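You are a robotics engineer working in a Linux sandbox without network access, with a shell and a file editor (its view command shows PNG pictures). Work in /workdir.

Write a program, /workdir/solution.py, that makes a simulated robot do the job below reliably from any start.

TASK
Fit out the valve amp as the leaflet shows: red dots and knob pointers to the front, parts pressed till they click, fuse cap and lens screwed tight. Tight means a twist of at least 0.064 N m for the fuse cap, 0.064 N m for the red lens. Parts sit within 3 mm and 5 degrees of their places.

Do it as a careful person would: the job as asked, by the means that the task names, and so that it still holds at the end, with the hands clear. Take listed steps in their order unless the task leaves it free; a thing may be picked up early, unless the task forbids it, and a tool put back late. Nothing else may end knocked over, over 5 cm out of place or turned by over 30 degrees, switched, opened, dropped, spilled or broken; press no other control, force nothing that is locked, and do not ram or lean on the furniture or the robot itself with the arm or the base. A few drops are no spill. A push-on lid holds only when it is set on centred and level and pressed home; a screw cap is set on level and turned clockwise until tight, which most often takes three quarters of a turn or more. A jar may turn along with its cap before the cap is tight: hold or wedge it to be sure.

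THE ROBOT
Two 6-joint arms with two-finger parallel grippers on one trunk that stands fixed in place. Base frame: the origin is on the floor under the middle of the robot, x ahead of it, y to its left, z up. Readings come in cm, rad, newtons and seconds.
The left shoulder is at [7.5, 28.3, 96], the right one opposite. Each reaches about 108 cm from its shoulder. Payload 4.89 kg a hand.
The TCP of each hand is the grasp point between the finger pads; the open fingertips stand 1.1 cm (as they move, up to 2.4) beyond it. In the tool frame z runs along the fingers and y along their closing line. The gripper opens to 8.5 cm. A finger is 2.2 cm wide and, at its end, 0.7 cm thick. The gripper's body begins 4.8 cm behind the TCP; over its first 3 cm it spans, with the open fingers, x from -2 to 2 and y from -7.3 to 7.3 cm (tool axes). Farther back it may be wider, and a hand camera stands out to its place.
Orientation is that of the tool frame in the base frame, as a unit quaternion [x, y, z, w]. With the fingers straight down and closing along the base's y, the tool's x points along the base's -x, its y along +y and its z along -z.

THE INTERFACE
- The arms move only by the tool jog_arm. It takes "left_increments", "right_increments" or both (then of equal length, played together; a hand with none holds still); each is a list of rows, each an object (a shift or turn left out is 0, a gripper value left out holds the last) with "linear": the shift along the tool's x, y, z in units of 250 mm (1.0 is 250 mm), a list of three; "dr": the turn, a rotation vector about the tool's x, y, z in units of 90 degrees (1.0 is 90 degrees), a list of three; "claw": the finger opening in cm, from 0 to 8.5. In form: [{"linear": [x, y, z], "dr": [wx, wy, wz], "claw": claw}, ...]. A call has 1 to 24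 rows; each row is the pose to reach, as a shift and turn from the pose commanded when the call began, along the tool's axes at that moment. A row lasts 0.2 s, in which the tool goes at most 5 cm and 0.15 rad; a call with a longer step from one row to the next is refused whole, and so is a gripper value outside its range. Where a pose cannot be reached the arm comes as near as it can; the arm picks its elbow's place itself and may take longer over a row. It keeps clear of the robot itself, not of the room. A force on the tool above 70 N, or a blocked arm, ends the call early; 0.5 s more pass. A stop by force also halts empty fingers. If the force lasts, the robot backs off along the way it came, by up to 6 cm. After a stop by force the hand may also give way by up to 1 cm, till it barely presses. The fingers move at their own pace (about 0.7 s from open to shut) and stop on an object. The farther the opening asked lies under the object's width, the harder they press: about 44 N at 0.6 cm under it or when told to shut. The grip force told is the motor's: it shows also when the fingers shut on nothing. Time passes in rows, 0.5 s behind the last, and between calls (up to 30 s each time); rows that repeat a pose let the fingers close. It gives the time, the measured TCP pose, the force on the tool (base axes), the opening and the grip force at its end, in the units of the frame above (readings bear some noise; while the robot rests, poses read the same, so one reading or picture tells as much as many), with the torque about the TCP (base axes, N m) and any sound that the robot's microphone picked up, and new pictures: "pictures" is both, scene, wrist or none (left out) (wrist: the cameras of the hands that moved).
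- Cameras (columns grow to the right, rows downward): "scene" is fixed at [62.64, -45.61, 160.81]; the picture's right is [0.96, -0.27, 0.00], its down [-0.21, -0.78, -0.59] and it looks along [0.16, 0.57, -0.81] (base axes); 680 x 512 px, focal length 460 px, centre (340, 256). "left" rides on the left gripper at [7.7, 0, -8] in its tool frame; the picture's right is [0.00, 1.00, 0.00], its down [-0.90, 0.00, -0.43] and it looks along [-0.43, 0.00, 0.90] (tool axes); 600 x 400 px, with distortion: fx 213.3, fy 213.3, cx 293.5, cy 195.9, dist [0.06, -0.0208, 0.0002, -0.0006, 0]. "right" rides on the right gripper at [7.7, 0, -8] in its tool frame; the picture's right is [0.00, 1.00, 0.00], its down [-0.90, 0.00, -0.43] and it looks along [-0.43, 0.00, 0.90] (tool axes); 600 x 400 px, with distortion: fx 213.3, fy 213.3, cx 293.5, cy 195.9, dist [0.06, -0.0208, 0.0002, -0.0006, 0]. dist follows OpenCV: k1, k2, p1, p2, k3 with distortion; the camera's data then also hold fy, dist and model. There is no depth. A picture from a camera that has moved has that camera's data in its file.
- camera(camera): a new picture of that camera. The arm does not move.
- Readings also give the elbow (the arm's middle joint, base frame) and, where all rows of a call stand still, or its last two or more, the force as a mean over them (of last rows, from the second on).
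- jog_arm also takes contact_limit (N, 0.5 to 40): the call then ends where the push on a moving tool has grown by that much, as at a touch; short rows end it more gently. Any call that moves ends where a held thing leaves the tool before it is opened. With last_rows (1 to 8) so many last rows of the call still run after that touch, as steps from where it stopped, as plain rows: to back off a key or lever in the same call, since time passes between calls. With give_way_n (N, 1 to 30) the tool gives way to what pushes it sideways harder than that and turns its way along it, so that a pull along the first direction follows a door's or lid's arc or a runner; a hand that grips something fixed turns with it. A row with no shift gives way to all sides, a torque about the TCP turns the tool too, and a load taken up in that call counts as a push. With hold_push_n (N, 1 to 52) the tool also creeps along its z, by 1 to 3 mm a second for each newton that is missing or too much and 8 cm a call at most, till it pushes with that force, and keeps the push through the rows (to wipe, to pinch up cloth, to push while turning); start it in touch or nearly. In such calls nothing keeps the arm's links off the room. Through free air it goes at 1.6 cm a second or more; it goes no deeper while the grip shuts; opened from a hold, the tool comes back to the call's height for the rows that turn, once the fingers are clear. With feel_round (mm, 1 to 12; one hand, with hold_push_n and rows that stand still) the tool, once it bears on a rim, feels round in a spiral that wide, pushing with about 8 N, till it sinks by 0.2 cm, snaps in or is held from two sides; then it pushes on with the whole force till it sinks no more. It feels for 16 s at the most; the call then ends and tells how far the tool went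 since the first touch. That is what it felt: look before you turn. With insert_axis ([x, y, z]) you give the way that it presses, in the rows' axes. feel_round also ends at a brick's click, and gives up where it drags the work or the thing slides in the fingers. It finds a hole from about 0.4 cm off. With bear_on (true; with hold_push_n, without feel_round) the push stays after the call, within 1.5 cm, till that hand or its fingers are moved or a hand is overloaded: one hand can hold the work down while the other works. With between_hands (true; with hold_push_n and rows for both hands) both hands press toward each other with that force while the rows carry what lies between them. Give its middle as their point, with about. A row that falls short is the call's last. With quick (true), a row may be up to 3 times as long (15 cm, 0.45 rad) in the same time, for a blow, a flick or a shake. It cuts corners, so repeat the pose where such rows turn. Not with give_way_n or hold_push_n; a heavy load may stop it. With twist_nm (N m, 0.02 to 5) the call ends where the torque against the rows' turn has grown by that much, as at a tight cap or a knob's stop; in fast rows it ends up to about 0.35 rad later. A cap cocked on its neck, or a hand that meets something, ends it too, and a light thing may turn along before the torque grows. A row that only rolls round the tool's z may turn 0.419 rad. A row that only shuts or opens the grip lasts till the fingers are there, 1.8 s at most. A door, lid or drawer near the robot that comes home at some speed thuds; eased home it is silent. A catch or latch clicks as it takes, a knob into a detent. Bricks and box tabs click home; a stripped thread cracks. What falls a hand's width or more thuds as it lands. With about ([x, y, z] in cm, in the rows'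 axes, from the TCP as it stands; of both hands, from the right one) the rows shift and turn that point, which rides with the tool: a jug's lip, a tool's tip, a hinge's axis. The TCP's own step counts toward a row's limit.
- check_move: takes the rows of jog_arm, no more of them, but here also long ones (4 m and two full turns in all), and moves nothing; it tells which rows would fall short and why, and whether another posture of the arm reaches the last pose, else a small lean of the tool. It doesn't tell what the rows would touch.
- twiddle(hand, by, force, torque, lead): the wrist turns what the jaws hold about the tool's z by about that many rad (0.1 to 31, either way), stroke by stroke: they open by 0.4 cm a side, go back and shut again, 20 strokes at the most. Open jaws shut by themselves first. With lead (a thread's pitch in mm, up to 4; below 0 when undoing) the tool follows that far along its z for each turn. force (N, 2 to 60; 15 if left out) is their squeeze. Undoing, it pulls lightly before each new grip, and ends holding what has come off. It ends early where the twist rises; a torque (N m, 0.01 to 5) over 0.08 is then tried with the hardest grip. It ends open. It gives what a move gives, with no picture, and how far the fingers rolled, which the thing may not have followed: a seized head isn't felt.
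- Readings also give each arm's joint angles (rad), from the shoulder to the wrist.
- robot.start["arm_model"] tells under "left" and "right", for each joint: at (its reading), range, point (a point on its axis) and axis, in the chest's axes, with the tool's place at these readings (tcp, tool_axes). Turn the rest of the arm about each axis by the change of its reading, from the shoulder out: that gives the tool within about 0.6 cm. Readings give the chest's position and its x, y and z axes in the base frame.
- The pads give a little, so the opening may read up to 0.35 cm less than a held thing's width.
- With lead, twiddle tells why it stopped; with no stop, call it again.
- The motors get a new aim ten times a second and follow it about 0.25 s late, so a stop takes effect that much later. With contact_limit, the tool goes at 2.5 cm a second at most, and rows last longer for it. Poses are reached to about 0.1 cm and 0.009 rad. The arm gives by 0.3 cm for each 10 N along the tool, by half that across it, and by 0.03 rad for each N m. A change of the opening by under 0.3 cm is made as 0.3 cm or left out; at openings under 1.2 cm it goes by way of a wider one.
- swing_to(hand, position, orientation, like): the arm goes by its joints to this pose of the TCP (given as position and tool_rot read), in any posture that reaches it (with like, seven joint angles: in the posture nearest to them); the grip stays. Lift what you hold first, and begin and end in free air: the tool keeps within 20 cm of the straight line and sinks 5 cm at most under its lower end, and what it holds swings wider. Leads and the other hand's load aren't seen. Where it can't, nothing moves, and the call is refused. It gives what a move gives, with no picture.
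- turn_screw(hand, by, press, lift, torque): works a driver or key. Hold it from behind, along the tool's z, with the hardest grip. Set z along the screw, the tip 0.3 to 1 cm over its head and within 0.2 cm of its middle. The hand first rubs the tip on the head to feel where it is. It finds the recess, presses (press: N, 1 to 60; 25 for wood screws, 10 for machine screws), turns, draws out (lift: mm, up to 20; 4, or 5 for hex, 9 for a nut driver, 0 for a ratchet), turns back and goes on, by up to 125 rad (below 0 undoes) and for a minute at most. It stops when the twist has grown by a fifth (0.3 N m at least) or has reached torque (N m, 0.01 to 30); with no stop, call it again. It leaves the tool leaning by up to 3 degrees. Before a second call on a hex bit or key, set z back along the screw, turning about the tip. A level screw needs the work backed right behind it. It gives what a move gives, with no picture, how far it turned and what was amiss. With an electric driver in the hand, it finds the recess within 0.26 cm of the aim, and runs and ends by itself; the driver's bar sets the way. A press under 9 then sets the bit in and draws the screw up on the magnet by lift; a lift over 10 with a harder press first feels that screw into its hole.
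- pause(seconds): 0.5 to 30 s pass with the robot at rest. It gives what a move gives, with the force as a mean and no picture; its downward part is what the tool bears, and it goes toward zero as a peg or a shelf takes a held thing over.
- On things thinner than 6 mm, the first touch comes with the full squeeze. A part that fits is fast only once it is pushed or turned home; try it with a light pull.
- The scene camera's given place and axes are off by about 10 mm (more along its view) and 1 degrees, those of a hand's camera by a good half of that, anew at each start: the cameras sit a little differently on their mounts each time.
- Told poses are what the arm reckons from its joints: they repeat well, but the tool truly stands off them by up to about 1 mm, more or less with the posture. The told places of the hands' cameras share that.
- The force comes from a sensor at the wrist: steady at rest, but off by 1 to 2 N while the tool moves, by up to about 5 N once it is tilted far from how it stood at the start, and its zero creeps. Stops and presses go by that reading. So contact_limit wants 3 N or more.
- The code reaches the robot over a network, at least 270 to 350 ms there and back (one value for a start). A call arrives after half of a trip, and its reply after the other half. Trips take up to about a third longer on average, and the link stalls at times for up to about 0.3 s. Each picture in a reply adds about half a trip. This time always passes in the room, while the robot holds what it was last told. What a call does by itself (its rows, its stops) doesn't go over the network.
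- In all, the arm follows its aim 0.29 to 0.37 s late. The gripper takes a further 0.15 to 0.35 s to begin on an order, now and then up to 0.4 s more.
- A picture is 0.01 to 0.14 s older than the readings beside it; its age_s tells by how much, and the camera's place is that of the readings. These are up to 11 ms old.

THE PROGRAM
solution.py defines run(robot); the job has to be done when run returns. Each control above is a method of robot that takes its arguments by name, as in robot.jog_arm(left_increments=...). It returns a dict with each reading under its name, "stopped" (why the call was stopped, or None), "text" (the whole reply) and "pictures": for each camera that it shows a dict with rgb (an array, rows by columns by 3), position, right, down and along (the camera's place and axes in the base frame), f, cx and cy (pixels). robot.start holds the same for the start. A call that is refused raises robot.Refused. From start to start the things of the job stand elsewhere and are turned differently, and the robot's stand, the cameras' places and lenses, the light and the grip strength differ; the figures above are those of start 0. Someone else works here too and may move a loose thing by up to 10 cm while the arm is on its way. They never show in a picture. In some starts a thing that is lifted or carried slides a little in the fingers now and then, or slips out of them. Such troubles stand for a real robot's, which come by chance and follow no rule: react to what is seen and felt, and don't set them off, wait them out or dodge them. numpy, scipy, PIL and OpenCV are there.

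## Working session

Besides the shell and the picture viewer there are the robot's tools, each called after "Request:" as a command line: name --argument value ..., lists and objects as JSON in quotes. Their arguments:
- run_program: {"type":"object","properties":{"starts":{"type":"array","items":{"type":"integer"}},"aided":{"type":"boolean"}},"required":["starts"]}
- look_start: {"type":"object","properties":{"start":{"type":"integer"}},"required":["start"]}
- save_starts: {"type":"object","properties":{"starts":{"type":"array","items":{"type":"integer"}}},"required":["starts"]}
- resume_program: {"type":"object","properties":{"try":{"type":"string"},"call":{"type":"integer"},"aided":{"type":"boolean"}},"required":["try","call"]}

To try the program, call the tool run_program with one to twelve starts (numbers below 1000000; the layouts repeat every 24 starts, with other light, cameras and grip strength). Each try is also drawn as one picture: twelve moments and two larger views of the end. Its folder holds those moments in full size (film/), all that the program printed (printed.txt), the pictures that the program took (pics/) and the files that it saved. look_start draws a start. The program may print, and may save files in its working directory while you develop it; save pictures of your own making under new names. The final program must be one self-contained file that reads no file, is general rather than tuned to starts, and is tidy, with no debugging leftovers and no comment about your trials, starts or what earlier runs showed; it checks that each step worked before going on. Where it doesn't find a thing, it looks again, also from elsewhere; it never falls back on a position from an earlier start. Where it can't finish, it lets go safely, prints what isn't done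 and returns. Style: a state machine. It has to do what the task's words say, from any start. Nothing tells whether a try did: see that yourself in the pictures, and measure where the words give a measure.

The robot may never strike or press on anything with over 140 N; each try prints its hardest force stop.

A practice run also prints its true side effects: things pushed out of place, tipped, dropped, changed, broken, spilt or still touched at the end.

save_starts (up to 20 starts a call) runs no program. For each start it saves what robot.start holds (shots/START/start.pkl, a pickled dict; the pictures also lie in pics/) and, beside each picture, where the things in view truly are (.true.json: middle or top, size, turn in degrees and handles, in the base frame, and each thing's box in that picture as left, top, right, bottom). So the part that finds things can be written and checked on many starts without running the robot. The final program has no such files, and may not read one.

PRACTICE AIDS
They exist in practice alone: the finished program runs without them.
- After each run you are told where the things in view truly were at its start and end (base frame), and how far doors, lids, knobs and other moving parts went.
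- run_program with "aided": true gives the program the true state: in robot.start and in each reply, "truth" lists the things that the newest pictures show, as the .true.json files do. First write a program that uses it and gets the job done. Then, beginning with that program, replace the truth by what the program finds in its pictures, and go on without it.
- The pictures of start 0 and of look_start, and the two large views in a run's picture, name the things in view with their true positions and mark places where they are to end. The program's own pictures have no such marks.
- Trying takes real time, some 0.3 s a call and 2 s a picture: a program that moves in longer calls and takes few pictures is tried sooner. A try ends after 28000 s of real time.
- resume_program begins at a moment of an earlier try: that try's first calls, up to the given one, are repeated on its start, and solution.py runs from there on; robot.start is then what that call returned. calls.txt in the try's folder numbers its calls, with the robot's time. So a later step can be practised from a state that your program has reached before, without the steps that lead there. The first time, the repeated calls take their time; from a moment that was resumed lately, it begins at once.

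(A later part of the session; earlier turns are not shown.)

```bash
cd /workdir && cat src/c_vision.py
```

```text
# ---------------------------------------------------------------- pictures

USUAL_ERROR = np.array([0.5, 0.5, 1.0] + [0.012] * 3 + [0.12] * 3)


@dataclass
class Camera:
    """A camera's error of place, and how it sees the tray's grey.

    The error is a shift and a rotation vector in its own axes, then its arm's offset in the base's axes."""
    error: np.ndarray = field(default_factory=lambda: np.zeros(9))
    grey: np.ndarray = field(default_factory=lambda: np.full(3, 120.0))

    @property
    def arm_offset(self):
        return shift(*self.error[6:])

    def corrected(self, told):
        return self.arm_offset @ told @ shift(*self.error[:3]) @ spin(self.error[3:6])


@lru_cache(None)
def pixel_rays(lens, width, height):
    """Unit rays, in the camera's axes, through every second pixel."""
    pixels = np.stack(np.meshgrid(np.arange(0, width, 2.0), np.arange(0, height, 2.0)), -1)
    return lens_rays(lens, pixels.reshape(-1, 2)).astype(np.float32)


def lens_rays(lens, pixels):
    f, cx, cy, *distortion = lens
    matrix = np.array([[f, 0, cx], [0, f, cy], [0, 0, 1]])
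    flat = cv2.undistortPoints(np.reshape(pixels, (-1, 1, 2)), matrix, np.array(distortion))[:, 0]
    return unit(np.c_[flat, np.ones(len(flat))])


class View:
    """One picture with the place it was taken from; `screens` are the robot's solids in it."""

    def __init__(self, picture, camera, screens, tool=None):
        self.rgb, self.camera, self.screens, self.tool = picture["rgb"], camera, screens, tool
        self.told = aimed(picture["position"], picture["along"], picture["right"])
        self.lens = (picture["f"], picture["cx"], picture["cy"], *picture.get("dist", np.zeros(5)))
        self.size, self.maps = np.array(self.rgb.shape[1::-1]), {}
        self.relocate()

    def relocate(self):
        self.pose = self.camera.corrected(self.told)
        self.eye = origin(self.pose)

    def project(self, points):
        """Pixels of points; those behind the camera or far out of the picture get -99."""
        f, cx, cy, k1, k2, p1, p2, _ = (float(value) for value in self.lens)
        local = (points - self.eye.astype(points.dtype)) @ self.pose[:3, :3].astype(points.dtype)
        depth = np.maximum(local[..., 2], 1e-3)
        x, y = local[..., 0] / depth, local[..., 1] / depth
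        r2 = x * x + y * y
        scale = 1 + k1 * r2 + k2 * r2 * r2 + 2 * p1 * y + 2 * p2 * x
        pixels = np.stack([cx + f * (x * scale + p2 * r2), cy + f * (y * scale + p1 * r2)], -1)
        pixels[r2 > 3] = -99
        return pixels

    def on_level(self, pixels, height):
        rays = lens_rays(self.lens, pixels) @ self.pose[:3, :3].T
        return self.eye + rays * ((height - self.eye[2]) / np.minimum(rays[:, 2:], -1e-3))

    def depth_of(self, solids):
        """The distance to the nearest of these solids and the robot's, for every second pixel."""
        rays = pixel_rays(self.lens, *self.size) @ self.pose[:3, :3].T.astype(np.float32)
        depth = np.full(len(rays), 999, np.float32)
        for solid in [*solids, *self.screens]:
            way = origin(solid.pose) - self.eye
            cone = np.sqrt(max(dot(way, way) - dot(solid.half, solid.half), 0))
            hit = np.flatnonzero(rays @ way.astype(np.float32) > (cone or -np.inf))
            depth[hit] = np.minimum(depth[hit], solid.depth(self.eye, rays[hit]))
        return depth.reshape(-1, (self.size[0] + 1) // 2)

    @cached_property
    def dots(self):
        """Pixels of small, bright red spots on a light ground."""
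        red, green, _ = cv2.split(cv2.GaussianBlur(self.rgb.astype(np.float32), (0, 0), 0.6))
        ground = cv2.morphologyEx(green, cv2.MORPH_CLOSE, cv2.getStructuringElement(cv2.MORPH_ELLIPSE, (17, 17)))
        redness = np.clip((red - green) / (ground + 10) - 0.1, 0, None)
        light = (green > 0.75 * ground) & (red < 1.25 * green) & (ground > 70)
        spots = (redness > 0.08) & (green < 0.85 * ground) & (red > 0.65 * ground)
        count, labels, stats, _ = cv2.connectedComponentsWithStats(spots.astype(np.uint8))
        found = []
        for i in range(1, count):
            x, y, width, height, area = stats[i]
            if area < 3 or max(width, height) > 18 or min(x, y, *(self.size - [x + width, y + height])) < 4:
                continue
            window = np.s_[y - 3:y + height + 3, x - 3:x + width + 3]
            away = cv2.distanceTransform((labels[window] != i).astype(np.uint8), cv2.DIST_L2, 3)
            if light[window][(away > 1.5) & (away < 3)].mean() > 0.6:
                moments = cv2.moments(redness[window] * (away < 1.5))
                found.append((x - 3 + moments["m10"] / moments["m00"], y - 3 + moments["m01"] / moments["m00"]))
        return np.reshape(found, (-1, 2))

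    @cached_property
    def edges(self):
        """Edge strength from 0 to 1, as a vector at twice the angle of the gradient."""
        image = np.log(cv2.GaussianBlur(self.rgb.astype(np.float32), (0, 0), 0.8) + 20)
        grey = image.mean(2, keepdims=True)
        image = grey + 1.5 * (image - grey)
        x, y = cv2.Sobel(image, -1, 1, 0, scale=1 / 8), cv2.Sobel(image, -1, 0, 1, scale=1 / 8)
        doubled = np.dstack([(x * x - y * y).mean(2), 2 * (x * y).mean(2)])
        strength = np.sqrt(length(doubled)) + 1e-6
        peak = cv2.GaussianBlur(cv2.dilate(strength, np.ones((3, 3))), (0, 0), 0.7)
        noise = 0.008 + 1.5 * np.median(strength)
        return doubled * ((strength / peak) ** 2 / (strength ** 2 + noise ** 2))[..., None]

    @cached_property
    def busy(self):
        """How strong the strongest edge near every second pixel is."""
        return cv2.dilate(cv2.GaussianBlur(length(self.edges), (0, 0), 1), np.ones((25, 25)))[::2, ::2] * 1.5

    @cached_property
    def tones(self):
        """Lightness, redness and yellowness, as logarithms relative to the tray's grey."""
        red, green, blue = cv2.split(np.log((cv2.GaussianBlur(self.rgb.astype(np.float32), (0, 0), 0.8) + 6)
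                                            / (self.camera.grey + 6)))
        return np.dstack([(red + green + blue) / 3, red - green, green - blue]).astype(np.float32)

    @cached_property
    def texture(self):
        """Fine detail, with its contrast evened out."""
        tones = self.tones * np.float32([1, 1.5, 1.5])
        detail = cv2.GaussianBlur(tones, (0, 0), 0.5) - cv2.GaussianBlur(tones, (0, 0), 2)
        contrast = np.sqrt(cv2.GaussianBlur(dot(detail, detail), (0, 0), 2) + 0.05 ** 2)
        return np.dstack([detail / contrast[..., None], 2 * self.edges])

    @cached_property
    def commonness(self):
        """The density of each pixel's tone among those of the picture."""
        steps = np.float32([0.15, 0.03, 0.03])
        cells = tuple(np.clip(self.tones / steps + 32, 0, 63).astype(int).transpose(2, 0, 1))
        counted = np.ravel_multi_index(cells, (64,) * 3)[::2, ::2][self.depth_of([]) > 100]
        counts = np.bincount(counted, minlength=64 ** 3).reshape((64,) * 3)
        return gaussian_filter(counts / counts.sum() / steps.prod(), 0.8)[cells].astype(np.float32)

    def likeness(self, paint):
        """How much more each pixel looks like the paint than like the picture at large, from -1 to 1."""
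        offs = [((self.tones - np.float32(mean)) / np.float32(spread), np.prod(spread))
                for mean, spread in PAINTS[paint]]
        density = np.mean([np.exp(-dot(off, off) / 2) / np.float32(15.75 * room) for off, room in offs], 0)
        return np.tanh(0.4 * np.log((density + 0.05) / (self.commonness + 0.5)))

    def read(self, paint, blur, pixels):
        """The edges, or the likeness to a paint, at these pixels. Blurred maps are kept at half their size."""
        if (paint, 0) not in self.maps:
            self.maps[paint, 0] = self.edges if paint == "edge" else self.likeness(paint).astype(np.float32)
        if (paint, blur) not in self.maps:
            gain = np.float32(np.hypot(1, blur / 1.1) if paint == "edge" else 1)
            self.maps[paint, blur] = gain * cv2.GaussianBlur(self.maps[paint, 0], (0, 0), blur)[::2, ::2]
        return sample(self.maps[paint, blur], pixels / 2 if blur else pixels)


def sample(image, pixels, mode=cv2.INTER_LINEAR):
    """The image's values at pixels (..., 2); 0 outside."""
    flat = pixels.reshape(-1, 2).astype(np.float32)
    padded = np.pad(flat, ((0, -len(flat) % 1024 or 1024), (0, 0))).reshape(-1, 1024, 2)
    values = cv2.remap(image, padded, None, mode)
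    return values.reshape((-1,) + image.shape[2:])[:len(flat)].reshape(pixels.shape[:-1] + image.shape[2:])


# ---------------------------------------------------------------- finding the amp

def guess_amp(views, not_at=()):
    """The amp's rough pose from its red and cream top and the pink foam beside it."""
    points = vectors(*np.meshgrid(np.arange(-13.0, 14), np.arange(-24.0, 41), indexing="ij"), 0)
    template = np.full(points.shape, (125, 120, 115), np.float32)
    for solid, colour in ((PLATE, (205, 195, 160)), (FRONT_STRIP, (115, 35, 40)), (TRANSFORMER, (45, 45, 45)),
                          (BIG_FOAM, (190, 105, 120)), (SMALL_FOAM, (170, 105, 115))):
        template[solid.distance(points + origin(solid.pose) * UP) <= 0] = colour
    floor = vectors(*np.meshgrid(np.arange(-60.0, 201), np.arange(-130.0, 131), indexing="ij"), PLATE_HEIGHT)

    def traits(rgb):
        red, green, blue = cv2.split(np.log(cv2.GaussianBlur(rgb, (0, 0), 0.8) + 15))
        return np.dstack([0.7 * green, 2 * (red - green), 2 * (blue - green)])

    maps = []
    for view in views:
        pixels = view.project(floor)
        seen = sample(view.depth_of([]), pixels / 2, cv2.INTER_NEAREST) > 100
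        flat = traits(sample(cv2.GaussianBlur(view.rgb, (0, 0), 1).astype(np.float32), pixels))
        flat[~seen] = flat[seen].mean(0)
        maps.append(flat + RANDOM.normal(0, 0.05, flat.shape).astype(np.float32))
    guesses = []
    for yaw in range(-90, 91, 3):
        rotation = cv2.getRotationMatrix2D((130, 130), -yaw, 1)
        scores = [cv2.matchTemplate(cv2.warpAffine(m, rotation, (261, 261), borderMode=cv2.BORDER_REPLICATE),
                                    traits(template), cv2.TM_CCOEFF_NORMED) for m in maps]
        total = (np.clip(scores, 0, 1) ** 4).sum(0)
        row, column = np.unravel_index(total.argmax(), total.shape)
        amp = shift(70, 0, PLATE_HEIGHT) @ turn("z", yaw) @ shift(row - 117, column - 106)
        if all(length(origin(amp) - origin(wrong)) > 6 for wrong in not_at):
            guesses.append((total.max(), amp))
    return max(guesses, key=lambda guess: guess[0], default=(0, None))[1]


def match_dots(view, amp, solids, reach):
    """The plate's dots that the view shows, and their pixels, if the amp is within `reach` of `amp`."""
    dots = place(amp, RED_DOTS)
    rims = dots[:, None] + 0.3 * vectors([1, -1, 0, 0], [0, 0, 1, -1], 0)
    depth = sample(view.depth_of(solids), view.project(rims) / 2, cv2.INTER_NEAREST)
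    dots = np.flatnonzero((depth > length(rims - view.eye) - 0.6).all(1) | (reach > 2))
    best = (0, RED_DOTS[:0], view.dots[:0])
    if len(view.dots) and len(dots):
        seen = place(inverse(amp), view.on_level(view.dots, amp[2, 3]))
        for yaw, scale in product(np.linspace(-2.5, 2.5, 11) * reach, 1 + np.linspace(-0.04, 0.04, 7) * reach):
            model = scale * place(turn("z", yaw), RED_DOTS[dots])
            offsets = seen[None] - model[:, None]
            for offset in offsets[length(offsets) < reach]:
                misses = length(offsets - offset)
                hit = misses.min(1) < 0.45
                merit = hit.sum() - 0.1 * length(offset) - misses.min(1)[hit].mean()
                if merit > best[0]:
                    best = merit, RED_DOTS[dots][hit], view.dots[misses.argmin(1)[hit]]
    return best[1:]


def adjust(amp, sightings, cameras=()):
    """Fit the amp's pose, and these cameras' errors, to (view, dots, pixels) sightings."""
    def apply(values):
        for camera, error in zip(cameras, values[3:].reshape(-1, len(USUAL_ERROR))):
            camera.error = error
        for view, _, _ in sightings:
            view.relocate()
        return amp @ shift(*values[:2]) @ turn("z", values[2])

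    def misfit(values, stray):
        moved = apply(values)
        misses = np.concatenate([view.project(place(moved, dots)) - seen for view, dots, seen in sightings]).ravel()
        misses = np.sign(misses) * stray * np.sqrt(np.log1p((misses / stray) ** 2))
        return np.concatenate([misses / 0.3, values[:3] / [3, 3, 5 if cameras else 0.4],
                               *[camera.error / USUAL_ERROR for camera in cameras]])

    values = np.concatenate([np.zeros(3)] + [camera.error for camera in cameras])
    for stray in (100, 2, 0.6):
        values = least_squares(misfit, values, args=[stray], x_scale="jac").x
    return apply(values)


def tray_grey(views, amp, solids):
    """The tray's colour in these views of one camera."""
    floor = place(amp, vectors(*grid(np.arange(-11, 12), np.arange(-32, 39)), TRAY + 0.05))
    colours = np.concatenate([sample(view.rgb, view.project(floor))[Evidence(view, solids).shows(floor)]
                              for view in views])
    return np.median(colours, 0) if len(colours) > 50 else Camera().grey


# ---------------------------------------------------------------- fitting shapes to pictures

class Evidence:
    """A view's edges and colours, for judging where a part may be among the known solids."""

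    def __init__(self, view, solids):
        self.view, self.depth = view, view.depth_of(solids)

    def shows(self, points, pixels=None):
        pixels = self.view.project(points) if pixels is None else pixels
        return sample(self.depth, pixels / 2, cv2.INTER_NEAREST) > length(points - self.view.eye) - 0.3

    def weigh(self, kind, poses, blur, stride):
        """For each pose: the edge evidence and its weight, the colour evidence and its weight."""
        view = self.view
        points, stretch, facing, paints = kind.samples(poses, view.eye, stride)
        pixels = view.project(points)
        seen = facing & self.shows(points, pixels)
        sums = np.zeros((4, len(poses)), np.float32)
        for paint in set(paints):
            these = paints == paint
            found = view.read("edge" if paint in EDGES else paint, blur, pixels[:, these])
            if paint in EDGES:
                x, y = np.moveaxis(view.project(points[:, these] + 0.1 * stretch[:, these]) - pixels[:, these], -1, 0)
                square = x * x + y * y + 1e-9
                found = np.clip((found[..., 0] * (y * y - x * x) - found[..., 1] * 2 * x * y) / square, -0.5, 1)
                weight, row = np.minimum(10 * np.sqrt(square), 30) * seen[:, these], 0
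            else:
                way = view.eye.astype(np.float32) - points[:, these]
                area = np.maximum(dot(way, stretch[:, these]), 0) * view.lens[0] / dot(way, way)
                weight, row = area * seen[:, these], 2
            if paint == "no edge":
                sums[0] -= 1.5 * (np.maximum(found - 0.1, 0) * weight).sum(1)
            else:
                sums[row:row + 2] += (found * weight).sum(1), weight.sum(1)
        return sums


def judge(kind, poses, evidence, blur=0, stride=1):
    """How well the pictures bear out each pose, from about 0 for nothing there to 1."""
    sums = np.zeros((4, len(poses)))
    middles = place(poses, [kind.height / 2 * UP])[:, 0]
    for one in evidence:
        pixels = one.view.project(middles)
        margin = one.view.lens[0] * kind.height / 2 / length(middles - one.view.eye)[:, None]
        inside = np.flatnonzero(((pixels > -margin) & (pixels < one.view.size + margin) & (pixels != -99)).all(1))
        for first in range(0, len(inside), 1500):
            these = inside[first:first + 1500]
            sums[:, these] += stride * one.weigh(kind, poses[these], blur, stride)
    outline, face = 2 * kind.height + 4 * kind.radius, kind.height * kind.radius
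    return kind.gain * (0.7 * sums[0] / (sums[1] + 4 * outline) + 0.3 * sums[2] / (sums[3] + 4 * face))


def climb(merit, starts, spread, rounds=5, tries=40):
    """Improve each row of `starts` by a shrinking random search; gives the rows and their merits."""
    best = centre = np.array(starts, float)
    rows = np.arange(len(best))
    for _ in range(rounds):
        trials = centre[:, None] + RANDOM.normal(size=(len(best), tries, best.shape[1])) * spread
        trials[:, 0], trials[:, 1] = best, centre
        merits = merit(trials.reshape(-1, best.shape[1])).reshape(-1, tries)
        order = np.argsort(-merits)
        best, centre = trials[rows, order[:, 0]], trials[rows[:, None], order[:, :max(tries // 8, 2)]].mean(1)
        spread = 0.62 * np.asarray(spread)
    return best, merits.max(1)


def find_mark(kind, pose, evidence):
    """The angle from the pose's x axis to the part's dot or pointer, and how clearly that shows."""
    degrees = np.arange(-180, 180)
    total, weights = np.zeros(len(degrees)), np.full(len(degrees), 0.15 * len(kind.mark))
    for (radius, height), one in product(kind.mark, evidence):
        view, ring = one.view, place(pose, radius * outward(degrees) + height * UP)
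        normals = axis_of(pose, "z") if height == kind.height else outward(degrees) @ pose[:3, :3].T
        red, green, _ = (sample(view.rgb.astype(np.float32), view.project(ring)) / view.camera.grey).T
        signal = -0.5 * np.log(green + 0.05) if kind is KNOB else np.maximum(red - 1.6 * green, -0.12)
        signal = gaussian_filter(signal, np.degrees(0.05 / radius), mode="wrap")
        beside = int(np.degrees((0.25 if kind is KNOB else 0.55) / radius))
        way = view.eye - ring
        weight = np.clip(dot(unit(way), normals) - 0.15, 0, 0.5) * 2 * one.shows(ring) * 15 / length(way)
        total += weight * (signal - np.maximum(np.roll(signal, beside), np.roll(signal, -beside)))
        weights += weight
    profile = total / weights
    peak = np.clip(profile - 0.4 * profile.max(), 0, None) * (np.abs(wrap(degrees - degrees[profile.argmax()])) < 30)
    return heading(peak @ outward(degrees)), profile.max()


def surface_points(view, solid, reach):
    """What the view shows of the solid, and of the robot within `reach` of it: pixels and their points."""
    depth = cv2.erode(view.depth_of([solid]), np.ones((3, 3)))
    close = cv2.resize(depth, None, fx=2, fy=2, interpolation=cv2.INTER_NEAREST) < 40
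    pixels = np.argwhere(close)[:, ::-1].astype(float)
    rays = lens_rays(view.lens, pixels) @ view.pose[:3, :3].T
    points = view.eye + rays * sample(depth, pixels / 2, cv2.INTER_NEAREST)[:, None]
    near = solid.distance(points) < reach
    return pixels[near], points[near]


def centre_line(view, part):
    """The shift from the tool's middle to where the picture has the line between the held part's two sides."""
    pixels, points = surface_points(view, part.solid, 1.5)
    side = axis_of(view.tool, "y")
    across = dot(points - origin(view.tool), side)
    upright = np.maximum(view.edges[..., 0], 0)
    from_mark = place(inverse(part.pose), points)[:, 2] - part.kind.mark[2][1]
    strength = sample(upright, pixels) * (np.abs(across) > 0.65 * part.kind.radius) * np.exp(-(from_mark / 1.5) ** 2)
    offsets = np.arange(-0.2, 0.2, 0.01)
    mirrored = points + 2 * (offsets[:, None] - across)[..., None] * side
    profile = sample(upright, view.project(mirrored)) @ strength
    peak = np.clip(profile - (0.7 * profile.max() + 0.3 * profile.min()), 0, None) ** 2
    return side * (peak @ offsets) / peak.sum()


def find_slip(kind, held, before, now):
    """The pose in the tool's frame of a part that was gripped at `held`, from the hand's views then and now.

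    It is looked for tipped, lower down and farther out of the fingers; None means that it has stayed in place."""
    pixels, points = surface_points(before, kind.solid.moved(before.tool @ held), 0.2)
    own = np.flatnonzero(np.min([solid.distance(points) for solid in before.screens], 0) > 0.15)
    own = own[::max(len(own) // 3000, 2)]
    pattern, points = sample(before.texture, pixels[own]), place(inverse(before.tool), points[own])
    evidence = Evidence(now, [])

    def slips(rows):
        return shift(*rows[:, :3].T) @ shift(z=1.2) @ turn("y", rows[:, 3]) @ shift(z=-1.2)

    def merit(rows):
        moved = place(now.tool @ slips(rows), points)
        found = sample(now.texture, now.project(moved)) * evidence.shows(moved)[..., None]
        alike = (pattern * found).sum((1, 2)) / np.sqrt((pattern ** 2).sum() * (found ** 2).sum((1, 2)) + 1e-6)
        doubt = np.log1p((rows[:, 3] / 4) ** 2 + (rows[:, 1] / 0.1) ** 2)
        return 0.8 * alike + judge(kind, now.tool @ slips(rows) @ held, [evidence]) - 0.02 * doubt

    ways = [0] + [np.arctan2(-view.tool[2, 0], -view.tool[2, 2]) for view in (before, now)]
    starts = [np.zeros(4)]
    for least in np.arange(0, 2.1, 0.5):
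        tilts = np.arange(-18, 19, 6 if least else 1.5)
        far, way, tilt = grid(least + np.arange(5) / 10, np.linspace(min(ways), max(ways), 9), tilts)
        rows = np.unique(vectors(far * np.sin(way), 0, far * np.cos(way), tilt).round(1), axis=0)
        starts.append(rows[in_batches(merit, rows, 60).argmax()])
    rows, merits = climb(lambda rows: in_batches(merit, rows, 60), starts, [0.05, 0.03, 0.06, 1], 4)
    best = rows[merits.argmax()] * [1, 0, 1, 1]
    poses = slips(np.array([0 * best, best])) @ held
    bias = max(np.diff(judge(kind, before.tool @ poses, [Evidence(before, [])]))[0], 0)
    moved = length(np.subtract(*place(poses, kind.balls[:, :3]))).mean()
    if (kind is CAGE and moved > 0.18) or (moved > 0.3 and merits.max() > merits[0] + 0.07 + bias):
        return poses[1]


def bore_shows(kind, pose, evidence):
    """Above 0 if the pictures show the bore where this pose has it, below 0 if they show none there."""
    height, radius = kind.bore
    ring = outward(np.arange(0, 360, 45))
    rings = place(pose, np.r_[radius / 2 * ring, (radius + kind.radius) / 2 * ring] + height * UP)
    total, weights = 0.0, 0.1
    for one in evidence:
        way = one.view.eye - rings.mean(0)
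        weight = max(dot(unit(way), axis_of(pose, "z")) * (1 if height else -1) - 0.3, 0) * 20 / length(way)
        weight *= one.shows(rings).all()
        inner, outer = np.median(sample(one.view.tones, one.view.project(rings))[:, 0].reshape(2, -1), 1)
        total, weights = total + weight * (outer - inner - 0.2), weights + weight
    return total / weights
```

```bash
cd /workdir && sed -n 60,289p src/b_models.py; cat runs/037_start193/printed.txt
```

```text
            self.add(radii[:, None] * out + heights[:, None] * UP, 0.8 * out * step * low, out, out, paint)
        return self

    def stops(self, z, radius):
        """Where the wall's edges would run on past its ends, if they belonged to something longer."""
        step = min(0.25 * (z[1] - z[0]), 1.0)
        beyond = step * np.array([0.9, 1.9])
        heights, across = grid(np.r_[z[0] - beyond, z[1] + beyond], (-radius, radius))
        return self.add(vectors(0, across, heights), step * UP, UP, -UP, "no edge")

    def ring(self, z, radius, face=0, front=True, weight=1):
        """A circular edge; its far half shows only across an end face, whose normal is `face` along z."""
        count = 12 if radius > 1 else 8
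        out = outward((np.arange(count) + 0.5) * 360 / count)
        out = out if face else out[out[:, 0] > 0]
        return self.add(radius * out + z * UP, np.cross(UP, out) * weight * radius * 6.28 / count,
                        out if front else face * UP, face * UP if face else out, "edge")

    def end(self, z, radius, face, paint, area=None):
        """A patch of colour on an end face, sampled at this radius."""
        return self.add(radius * outward([45, 135, 225, 315]) + z * UP, face * UP * (area or 2 * radius ** 2),
                        face * UP, face * UP, paint)

    def dome(self, z, radius, paint):
        x, y, _ = outward(np.arange(-75, 76, 30)).T
        self.add(radius * vectors(0, y, x), 0.52 * radius * vectors(0, x, -y), [1, 0, 0], [1, 0, 0], "edge", z)
        inside = 0.45 * radius * vectors(0, [-1, 0, 1], [0.3, 1, 0.3])
        return self.add(inside, [0.5 * radius ** 2, 0, 0], [1, 0, 0], [1, 0, 0], paint, z)

    def block(self, half, middle):
        """The twelve edges of a box."""
        axes = np.eye(3)
        for i, first, second in product(range(3), (-1, 1), (-1, 1)):
            one, two = first * axes[(i + 1) % 3], second * axes[(i + 2) % 3]
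            count = int(np.clip(half[i], 0, 6))
            for share in (np.arange(count) + 0.5) / max(count, 1) * 2 - 1:
                self.add([middle + half * (one + two + share * axes[i])], 2 * half * axes[i] / count, one, two, "edge")
        return self

    def patch(self, points, normal, area, paint):
        return self.add(points, area * np.asarray(normal), normal, normal, paint)

    def gloss(self, z, radius):
        """The streak of light along a lying part's bare metal wall, midway between the camera and the zenith."""
        self.glossy = True
        return self.patch(vectors(radius, 0, np.linspace(*z, 5)), [1, 0, 0], 3, "shine")

    def smooth(self, z, radius):
        """A wall that has no edges across it."""
        degrees, heights = grid((-35, 0, 35), np.linspace(*z, 7))
        out = outward(degrees)
        return self.add(radius * out + heights[:, None] * UP, 0.6 * np.cross(UP, out), out, out, "no edge")

    @cached_property
    def table(self):
        samples, paints, domes, glossy = zip(*self.rows)
        return np.array(samples, np.float32), np.array(paints), np.array(domes, np.float32), np.array(glossy)


def outward(degrees):
    return vectors(np.cos(np.radians(degrees)), np.sin(np.radians(degrees)), 0)


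@dataclass(eq=False)
class Kind:
    """A kind of part. It may be gripped between the heights in `body`. `mark` holds radii and heights
    on its dot or pointer, `bore` the height and radius of a dark hole that tells its ends apart. It has
    found the way into its seat once it is less than `lead_in` over it. `gain` makes up for faint glass.
    In the fingers, its mark's direction may be misjudged by up to `haze` degrees."""
    name: str
    height: float
    radius: float
    body: tuple
    look: Look
    seats: list
    mark: list = None
    holes: list = ()
    bore: tuple = None
    half_length: float = None
    lead_in: float = 0.55
    gain: float = 1.0
    haze: float = 0.0

    @property
    def width(self):
        return 2 * self.radius

    @property
    def flat_topped(self):
        return self.body[1] == self.height

    @cached_property
    def solid(self):
        if self.half_length:
            return box((-self.half_length, self.half_length), (-self.radius, self.radius), (0, self.height))
        return cylinder(0, 0, self.radius, (0, self.height))

    @cached_property
    def balls(self):
        if self.half_length:
            x, y, z = grid(np.linspace(-8.3, 8.3, 9), (-2.4, 2.4), np.linspace(0.2, 9.8, 4))
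            return np.r_[vectors(x, y, z, 0.2), vectors([-9.1, 9.1], 0, 0.55, 0.55)]
        small = min(0.45, self.radius)
        rims = [(*(self.radius - small) * out[:2], z, small) for out in outward(np.arange(0, 360, 60))
                for z in (self.body[0] + small, self.height - small)]
        core = min(self.radius, self.height / 2)
        return np.array(rims + [(0, 0, small, small)]
                        + [(0, 0, z, core) for z in np.linspace(core, self.height - core, int(self.height / 1.5) + 1)])

    def samples(self, poses, eye, stride=1):
        """Points, vectors, visibility and paints of its look at these poses, seen from `eye`."""
        table, paints, domes, glossy = (column[::stride] for column in self.look.table)
        frames = poses if self.half_length else aimed(origin(poses), axis_of(poses, "z"), eye - origin(poses))
        frames = frames.astype(np.float32)
        seen_from = place(inverse(frames), eye[None]).astype(np.float32)
        local = np.repeat(table[None], len(poses), 0)
        round_ = ~np.isnan(domes)
        if round_.any():
            middle = np.float32(domes[round_][0] * UP)
            tip = turn("y", angle(seen_from[:, 0] - middle, UP) - 90)[:, None, :3, :3]
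            local[:, round_] = local[:, round_] @ np.swapaxes(tip, -1, -2)
            local[:, round_, 0] += middle
        if glossy.any():
            to_lamp = turn("z", heading(frames[:, 2, :2]) / 2)[:, None, :3, :3]
            local[:, glossy] = local[:, glossy] @ np.swapaxes(to_lamp, -1, -2)
        way = seen_from - local[:, :, 0]
        facing = (dot(way, local[:, :, 2]) > 0) | (dot(way, local[:, :, 3]) > 0)
        facing &= ~glossy | (np.abs(frames[:, 2, 2:3]) < 0.7)
        axes = np.swapaxes(frames[:, :3, :3], -1, -2)
        return local[:, :, 0] @ axes + origin(frames)[:, None], local[:, :, 1] @ axes, facing, paints


def dot_at(radius, height):
    return [(radius, height + off) for off in (-0.12, 0, 0.12)]


def octal_valve(base, glass):
    look = Look().wall((1.05, 2.8), 1.58, base, weight=2).ring(1.05, 1.58, -1, weight=1.5).ring(2.8, 1.58, weight=1.5)
    look.wall((0.1, 1.0), 0.95).wall((3.9, 6.9), 0.9, "glass", weight=1.3)
    for (z0, r0), (z1, r1) in zip(glass, glass[1:]):
        look.wall((z0, z1), (r0, r1), weight=0.7)
    return look.dome(*glass[-1], "glass")


def cage_look():
    look = Look().block(np.array([8.45, 2.55, 5]), 5 * UP)
    for s in (-1, 1):
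        for normal in ([1, 0, 0], [-1, 0, 0]):
            look.patch(vectors(8.4 * s, *grid((-2.1, 2.1), (0.5, 3.5, 6.5, 9.5))), normal, 2, "black")
        look.patch(vectors(np.linspace(-8, 8, 6), 2.55 * s, [[0.35], [9.65]]).reshape(-1, 3), [0, s, 0], 2, "black")
    return look


def leaflet_look():
    x, z = grid(np.linspace(-20.4, 20.4, 7), np.linspace(0.5, 29, 5))
    margin = (np.abs(x) > 20) | (z < 1)
    look = Look().block(np.array([21, 0.05, 14.85]), 14.85 * UP)
    return look.patch(vectors(x, 0, z)[margin], [0, 1, 0], 5, "paper")


LEAFLET = Kind("leaflet", 29.7, 0.3, None, leaflet_look(), [], half_length=21)
CAGE = Kind("cage", 10.0, 2.6, (7.2, 10), cage_look(), [(5.8, 5.8, 0)], half_length=8.5)
POWER_VALVE = Kind("power valve", 9.0, 1.45, (1.05, 7.9), octal_valve("base", [(2.9, 1.45), (7.55, 1.45)]),
                   [(5.8, 11.6, 0.1), (5.8, 5.8, 0.1)], dot_at(1.58, 1.85), [(7, 35, -5.0), (7, 28.5, -5.0)],
                   gain=1.15)
RECTIFIER = Kind("rectifier", 9.0, 1.78, (1.05, 7.9),
                 octal_valve("brown", [(2.9, 1.4), (5.2, 1.8), (7.0, 1.3), (7.75, 1.25)]),
                 [(5.8, 0, 0.1)], dot_at(1.58, 1.85), [(7, 22, -5.0)], gain=1.15, haze=2.2)
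CAPACITOR = Kind("capacitor", 7.0, 1.6, (1.05, 7.0),
                 Look().wall((1.05, 2.8), 1.55, "black").wall((2.8, 7.0), 1.55, "can").ring(1.08, 1.55, -1)
                 .ring(2.8, 1.55).ring(6.97, 1.51, 1).end(7.0, 0.9, 1, "metal").end(1.05, 1.25, -1, "black", 1)
                 .stops((1.05, 7.0), 1.55),
                 [(-2, -5.8, 0.1), (-2, -12.2, 0.1)], dot_at(1.56, 1.85), [(0, 25, -5.0), (0, 31.8, -5.0)],
                 lead_in=0.74)
SMALL_VALVE = Kind("small valve", 5.5, 1.05, (0.75, 4.3),
                   Look().wall((0, 0.5), 0.55, weight=3).wall((0, 0.5), 0.2)
                   .patch(vectors(0.3, [-0.4, 0, 0.4], 0.3), [1, 0, 0], 0.7, "metal")
                   .wall((0.8, 4.4), 1.03).wall((4.4, 5.05), (1.03, 0.72)).wall((5.05, 5.5), (0.22, 0.05), weight=2)
                   .wall((0.9, 4.8), 0.8, "glass", weight=0).ring(0.72, 1.0, -1)
                   .ring(1.7, 0.85).ring(3.7, 0.85).ring(4.25, 0.95).ring(5.05, 0.7, 1)
                   .end(5.0, 0.4, 1, "glass").stops((0.5, 4.5), 1.05),
                   [(-2, y, 0.15) for y in (12.2, 6.6, 1.0)], dot_at(1.01, 2.8),
                   [(-8, y, -4.9) for y in (22.5, 28.5, 34.5)], gain=1.4)
SHIELD = Kind("shield", 5.8, 1.45, (0, 5.8),
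              Look().wall((0, 5.8), 1.39, "metal").ring(0, 1.39, -1).ring(5.77, 1.36, 1)
              .ring(5.77, 0.56, 1, front=False, weight=4).ring(0, 1.28, -1, front=False, weight=2.5)
              .end(5.8, 1.0, 1, "metal", 1.2).end(5.8, 0.25, 1, "dark", 5).end(0, 0.8, -1, "dark", 5)
              .stops((0, 5.8), 1.39).smooth((0.7, 5.1), 1.39).gloss((1.3, 4.5), 1.39),
              [(-2, y, 0.2) for y in (12.2, 6.6, 1.0)], bore=(5.8, 0.58), lead_in=0.95)
KNOB = Kind("knob", 1.7, 1.0, (0.3, 1.7),
            Look().wall((0.25, 1.7), (0.98, 0.9), "cream").ring(0.1, 1.18, -1).ring(1.7, 0.9, 1)
            .end(1.7, 0.55, 1, "cream").end(0, 0.8, -1, "cream", 0.8),
            [(-7.6, y, 0.25) for y in (12.5, 7.5, 2.5, -2.5)],
            [(0.45, 1.7), (0.7, 1.7), (0.94, 1.35), (0.96, 1.0), (0.98, 0.65)], haze=1.4)
FUSE = Kind("fuse", 3.2, 0.3, (0, 3.2),
            Look().wall((0, 0.65), 0.3, "metal").wall((0.65, 2.55), 0.3).wall((2.55, 3.2), 0.3, "metal")
            .ring(0, 0.3, -1).ring(0.65, 0.3).ring(2.55, 0.3).ring(3.2, 0.3, 1).end(3.2, 0.1, 1, "metal", 0.07)
            .stops((0, 3.2), 0.3),
            [(-7.6, -13, 0)], holes=[(-8.5, -21, TRAY)], gain=1.2)
FUSE_CAP = Kind("fuse cap", 2.3, 0.94, (0, 2.3),
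                Look().wall((0, 2.3), 0.93, "black").ring(0, 0.93, -1).ring(2.3, 0.93, 1)
                .ring(0, 0.6, -1, front=False).end(2.3, 0.55, 1, "black").end(0, 0.55, -1, "black")
                .stops((0, 2.3), 0.93),
                [(-7.6, -13, 1.35)], bore=(0, 0.6), lead_in=0.4)
LENS = Kind("lens", 1.55, 0.9, (0, 1.0),
            Look().wall((0, 0.9), 0.88, "metal").ring(0, 0.88, -1).ring(0.9, 0.88, 1).ring(0.95, 0.7)
            .dome(0.87, 0.68, "red").end(1.3, 0.25, 1, "red", 0.4),
            [(-7.6, -7.6, 0.3)], lead_in=0.52)

ORDER = (POWER_VALVE, RECTIFIER, CAGE, CAPACITOR, SMALL_VALVE, SHIELD, KNOB, FUSE, FUSE_CAP, LENS)
PLAINEST_FIRST = (CAGE, RECTIFIER, POWER_VALVE, CAPACITOR, KNOB, FUSE_CAP, LENS, SHIELD, SMALL_VALVE, FUSE)
SCREWED, FEATURELESS, TINY = (FUSE_CAP, LENS), (SHIELD, FUSE, FUSE_CAP), (KNOB, FUSE, FUSE_CAP, LENS)

EDGES = ("edge", "no edge")

# The means and spreads of each paint's lightness, redness and yellowness (see View.tones).
METAL = ((0.0, 0.02, 0.04), (0.4, 0.045, 0.055))
BLUE = ((-0.55, -0.47, -0.54), (0.35, 0.2, 0.13))
PAINTS = {
    "metal": [METAL], "can": [METAL, BLUE, ((-0.4, 0.15, 0.2), (0.35, 0.1, 0.14))],
    "shine": [((0.45, 0.01, 0.02), (0.22, 0.04, 0.045))],
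    "dark": [((-0.95, 0.02, 0.05), (0.4, 0.08, 0.09))],
    "black": [((-1.3, 0.02, 0.01), (0.45, 0.06, 0.06))],
    "base": [((-1.25, 0.5, -0.08), (0.3, 0.18, 0.06)), ((-1.05, 0.07, 0.11), (0.35, 0.07, 0.09))],
    "brown": [((-1.1, 0.72, 0.1), (0.3, 0.1, 0.07)), ((-0.7, 0.46, 0.37), (0.4, 0.1, 0.12))],
    "glass": [((-0.45, 0.08, 0.06), (0.35, 0.09, 0.06))],
    "cream": [((0.05, 0.05, 0.16), (0.45, 0.025, 0.035)), ((0.55, 0.02, 0.07), (0.15, 0.03, 0.05))],
    "red": [((-0.6, 1.05, 0.07), (0.35, 0.3, 0.09))],
    "paper": [((0.35, 0.04, 0.06), (0.35, 0.05, 0.06))],
}
power valve fitted
power valve fitted
rectifier fitted
cage fitted
capacitor fitted
capacitor fitted
small valve fitted
small valve fitted
enter: the small valve catches on something
enter: the small valve catches on something
enter: the small valve catches on something
enter: the small valve catches on something
enter: the small valve catches on something
enter: the small valve catches on something
enter: the small valve catches on something
enter: the small valve catches on something
enter: the small valve catches on something
enter: the small valve catches on something
enter: the small valve catches on something
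the small valve has slid in the fingers
recover: no place to put down the small valve
recover: no place to put down the small valve
recover: no place to put down the small valve
not done: small valve, shield, shield, shield, knob, knob, knob, knob, fuse, fuse cap, lens
```

```bash
cd /workdir && cat dev/pics.py; cat dev/ds.py; ls runs/037_start193/pics | sed -n 1,400p | tr '\n' ' ' | sed 's/[0-9]*_[a-z]*\.json //g' | cut -c1-3000; cat runs/037_start193/pics/523_*.json
```

```text
import sys,glob,cv2,numpy as np
d,scale,cols=sys.argv[1],float(sys.argv[2]),int(sys.argv[3]); ims=[]
for n in sys.argv[4:]:
    p=glob.glob(f'runs/{d}/pics/{int(n):03d}_*.png')[0]
    im=cv2.resize(cv2.imread(p)[::-1,::-1],None,fx=scale,fy=scale,interpolation=cv2.INTER_AREA); cv2.putText(im,n,(4,16),0,.55,(0,255,255),2); ims.append(im)
while len(ims)%cols: ims.append(np.zeros_like(ims[0]))
cv2.imwrite('v/a.png',np.vstack([np.hstack(ims[i:i+cols]) for i in range(0,len(ims),cols)]))
import glob,pickle,sys,time,re
for f in sorted(glob.glob('/workdir/src/[a-g]*.py')): exec(compile(open(f).read(),f,'exec'))
def load(path):
    D=pickle.load(open(path,'rb')); cams={h:Camera(np.r_[e,np.zeros(9-len(e))]) for h,e in D['errors'].items()}; V=[]
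    for d in D['data']:
        v=View(d['picture'],cams[d['name']],[s.moved(d['tools'][h]) for h in SIDE for s in gripper_solids(d['gaps'][h])]); v.d=d; V.append(v)
    return D['amp'],V
def sheet(ims,cols,out='v/a.png'):
    H=max(i.shape[0] for i in ims);W=max(i.shape[1] for i in ims)
    ims=[np.pad(i,((0,H-i.shape[0]),(0,W-i.shape[1]),(0,0))) for i in ims]
    while len(ims)%cols: ims.append(np.zeros_like(ims[0]))
    cv2.imwrite(out,np.vstack([np.hstack(ims[i:i+cols]) for i in range(0,len(ims),cols)])[:,:,::-1])
SETS=[f'/workdir/runs/012_start{s}/survey.pkl' for s in (25,7,8,10,12,13,14,40,41,18,20,22)]
def oldview(n,R='runs/005_start0/'):
    d=pickle.load(open(R+n+'.pkl','rb')); c=pickle.load(open('dev/cal0.pkl','rb'))[0]['L' if d['hand']=='left' else 'R']
    v=View(d,Camera(c)); v.d=d; return v
def rect(v,T,w,z0,z1,res=.025,r=0):
    a=axis_of(T,'z'); F=aimed(origin(T),a,v.eye-origin(T))
    U,Z=np.meshgrid(np.arange(-w,w,res),np.arange(z1,z0,-res))
    X=np.sqrt(np.maximum(r*r-U*U,0))
    return sample(v.rgb,v.project(place(F,vectors(X,U,Z).reshape(-1,3)).reshape(U.shape+(3,))),cv2.INTER_CUBIC)
def ticks(im,w,z0,z1,res=.025):
    im=np.ascontiguousarray((255*(im/255.)**.7).astype(np.uint8))
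    for z in np.arange(np.ceil(z0),z1,.5):
        r=int(round((z1-z)/res)); im[r:r+1,:6]=(255,255,0); im[r:r+1,::10]=(255,255,0)
        if z%1==0: cv2.putText(im,str(int(z)),(7,r+4),0,.35,(255,255,0))
    for a in np.arange(-2,2.1,.5):
        c=int(round((a+w)/res)); 
        if 0<=c<im.shape[1]: im[::10,c]=(0,255,255)
    return im
KINDS={'black power valve':POWER_VALVE,'brown rectifier valve':RECTIFIER,'can capacitor':CAPACITOR,'small valve':SMALL_VALVE,'valve shield':SHIELD,'cream knob':KNOB,'mains fuse':FUSE,'fuse cap':FUSE_CAP,'red lens':LENS}
def statics(amp): return [s.moved(amp) for s in AMP_SOLIDS+TRAY_SOLIDS]
def loadg(f):
    amp,V=load(f)
    for h in SIDE:
        W=[v for v in V[:19] if v.d['name']==h]; W[0].camera.grey=tray_grey(W,amp,statics(amp))
    return amp,V
def truths(V):
    T={}
    for v in V:
        for t in v.d['truth'] or []: T.setdefault((t['name'],tuple(t['centre'])),t)
    return list(T.values())
def draw(im,v,kind,pose,col=(0,255,0),M=None):
    p,s,f,pa=kind.samples(pose[None],v.eye); e=(pa=='edge')&f[0]
    a=v.project(p[0,e]-.3*s[0,e]); b=v.project(p[0,e]+.3*s[0,e])
    if M is not None: a=a@M[:,:2].T+M[:,2]; b=b@M[:,:2].T+M[:,2]
    for x,y in zip(a,b): cv2.line(im,tuple((x*8).astype(int)),tuple((y*8).astype(int)),col,1,cv2.LINE_AA,3)
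def zoom(v,p,r,n=190,parts=(),text=''):
    c=v.project(np.array([p],float))[0]; k=213*r/length(p-v.eye); z=n/2/k
    M=np.array([[-z,0,n/2+z*c[0]],[0,-z,n/2+z*c[1]]]); im=cv2.warpAffine(v.rgb,M,(n,n),flags=cv2.INTER_CUBIC)
    for q in parts: draw(im,v,q.kind,q.pose,M=M)
    cv2.putText(im,text,(2,12),0,.42,(255,255,0)); return im
KINDS['cage']=KINDS['valve guard']=CAGE
def scene(f):
    amp,V=loadg(f); l,o=pickle.load(open('/workdir/dev/gt.pkl','rb'))[f]; b=Bench(); b.amp=amp; b.leaflet=Solid(*l)
    b.loose=[Part(KINDS[n],P,spot_of(KINDS[n],inverse(amp)@P,t),m) for n,P,m,t,c in o if m>.25]
    for p,x in zip(b.loose,[x for x in o if x[2]>.25]): p.true=x[4]
    return b,V

def spot_of(kind,P,t):
    c=place(P,[kind.height/2*UP])[0]; st=LYING if t>20 else IN_HOLE if any(length(c[:2]-h[:2])<.6 for h in np.reshape(kind.holes,(-1,3))) else UPRIGHT
    s=np.array([c[0],c[1],heading(axis_of(P,'z' if t>20 else 'x')),st,0,0]); Q=resting(kind,[s])[0]
    s[4]=c[2]-place(Q,[kind.height/2*UP])[0,2]; s[5]=angle(axis_of(P,'z'),UP)-angle(axis_of(Q,'z'),UP); return s
KN={k.name:k for k in ORDER}; TN={v:k for k,v in KINDS.items()}
def loadrun(d):
    D=pickle.load(open(f'/workdir/runs/{d}/shots.pkl','rb')); cams={h:Camera(np.r_[e,np.zeros(9-len(e))],D['greys'][h]) for h,e in D['errors'].items()}; V=[]
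    for x in D['data']:
        p=dict(x['picture']); p['rgb']=cv2.imdecode(p['rgb'],1)
        v=View(p,cams[x['name']],[s.moved(x['tools'][h]) for h in SIDE for s in gripper_solids(x['gaps'][h])],x['tools'].get(x['name'])); v.d=x; V.append(v)
    S=[v for v in V if v.d['name']!='scene'][:16]
    for h in SIDE:
        W=[v for v in S if v.d['name']==h]
        if W: cams[h].grey=tray_grey(W,D['amp'],statics(D['amp']))
    return D,V
def heldof(v):
    n,P=v.d['held']; return Part(KN[n],v.d['tools'][v.d['name']]@P)
def tnear(v,p):
    T=[t for t in v.d['truth'] or [] if t['name']==TN[p.kind]]
    return min(T,key=lambda t:length(p.middle-t['centre'])) if T else None
def benchof(D,v):
    b=Bench(); b.amp=v.d['amp']; b.leaflet=D['leaflet'] and Solid(*D['leaflet']); b.loose=[Part(KN[n],P,s) for n,P,s in v.d['loose']]; b.fitted=[Part(KN[n],P) for n,P in v.d['fitted']]; return b
np.set_printoptions(precision=2,suppress=True,linewidth=200)
000_left.png 000_right.png 000_scene.png 005_left.png 009_left.png 013_left.png 019_right.png 023_right.png 027_right.png 031_right.png 035_right.png 038_right.png 042_right.png 046_right.png 051_left.png 055_left.png 058_left.png 062_left.png 066_left.png 071_right.png 075_right.png 080_left.png 083_left.png 087_left.png 090_left.png 094_left.png 097_left.png 101_left.png 104_left.png 108_left.png 111_left.png 115_left.png 118_left.png 121_left.png 125_left.png 128_left.png 134_left.png 138_left.png 145_left.png 157_left.png 160_left.png 163_left.png 169_left.png 173_left.png 180_left.png 191_left.png 194_left.png 198_left.png 202_left.png 207_left.png 213_left.png 224_left.png 227_left.png 232_left.png 237_left.png 243_left.png 274_left.png 278_left.png 281_left.png 284_left.png 290_left.png 294_left.png 302_left.png 306_left.png 309_left.png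 314_left.png 318_left.png 329_left.png 341_left.png 344_left.png 347_left.png 350_left.png 356_left.png 360_left.png 369_left.png 373_left.png 376_left.png 379_left.png 383_left.png 387_left.png 393_left.png 398_left.png 414_left.png 423_left.png 426_left.png 429_left.png 435_left.png 439_left.png 445_left.png 455_left.png 458_left.png 462_left.png 467_left.png 471_left.png 477_left.png 488_left.png 491_left.png 494_left.png 497_left.png 500_left.png 503_left.png 506_left.png 512_left.png 516_left.png 523_left.png 526_left.png 529_left.png 532_left.png 537_left.png 542_left.png 546_left.png 561_left.png 565_left.png 579_left.png 582_left.png 595_left.png 598_left.png 615_left.png 618_left.png 630_left.png 633_left.png 645_left.png 648_left.png 664_left.png 669_left.png 681_left.png 687_left.png 700_left.png 705_left.png 721_left.png 726_left.png 739_left.png 742_left.png 745_left.png 
{"position": [65.3, 48.96, 91.2], "right": [0.9234, 0.1399, 0.3573], "down": [-0.0657, -0.8598, 0.5065], "along": [0.3781, -0.4912, -0.7847], "f": 213.3, "cx": 293.5, "cy": 195.9, "fy": 213.3, "dist": [0.06, -0.0208, 0.0002, -0.0006, 0], "model": "radial", "age_s": 0.105}
```

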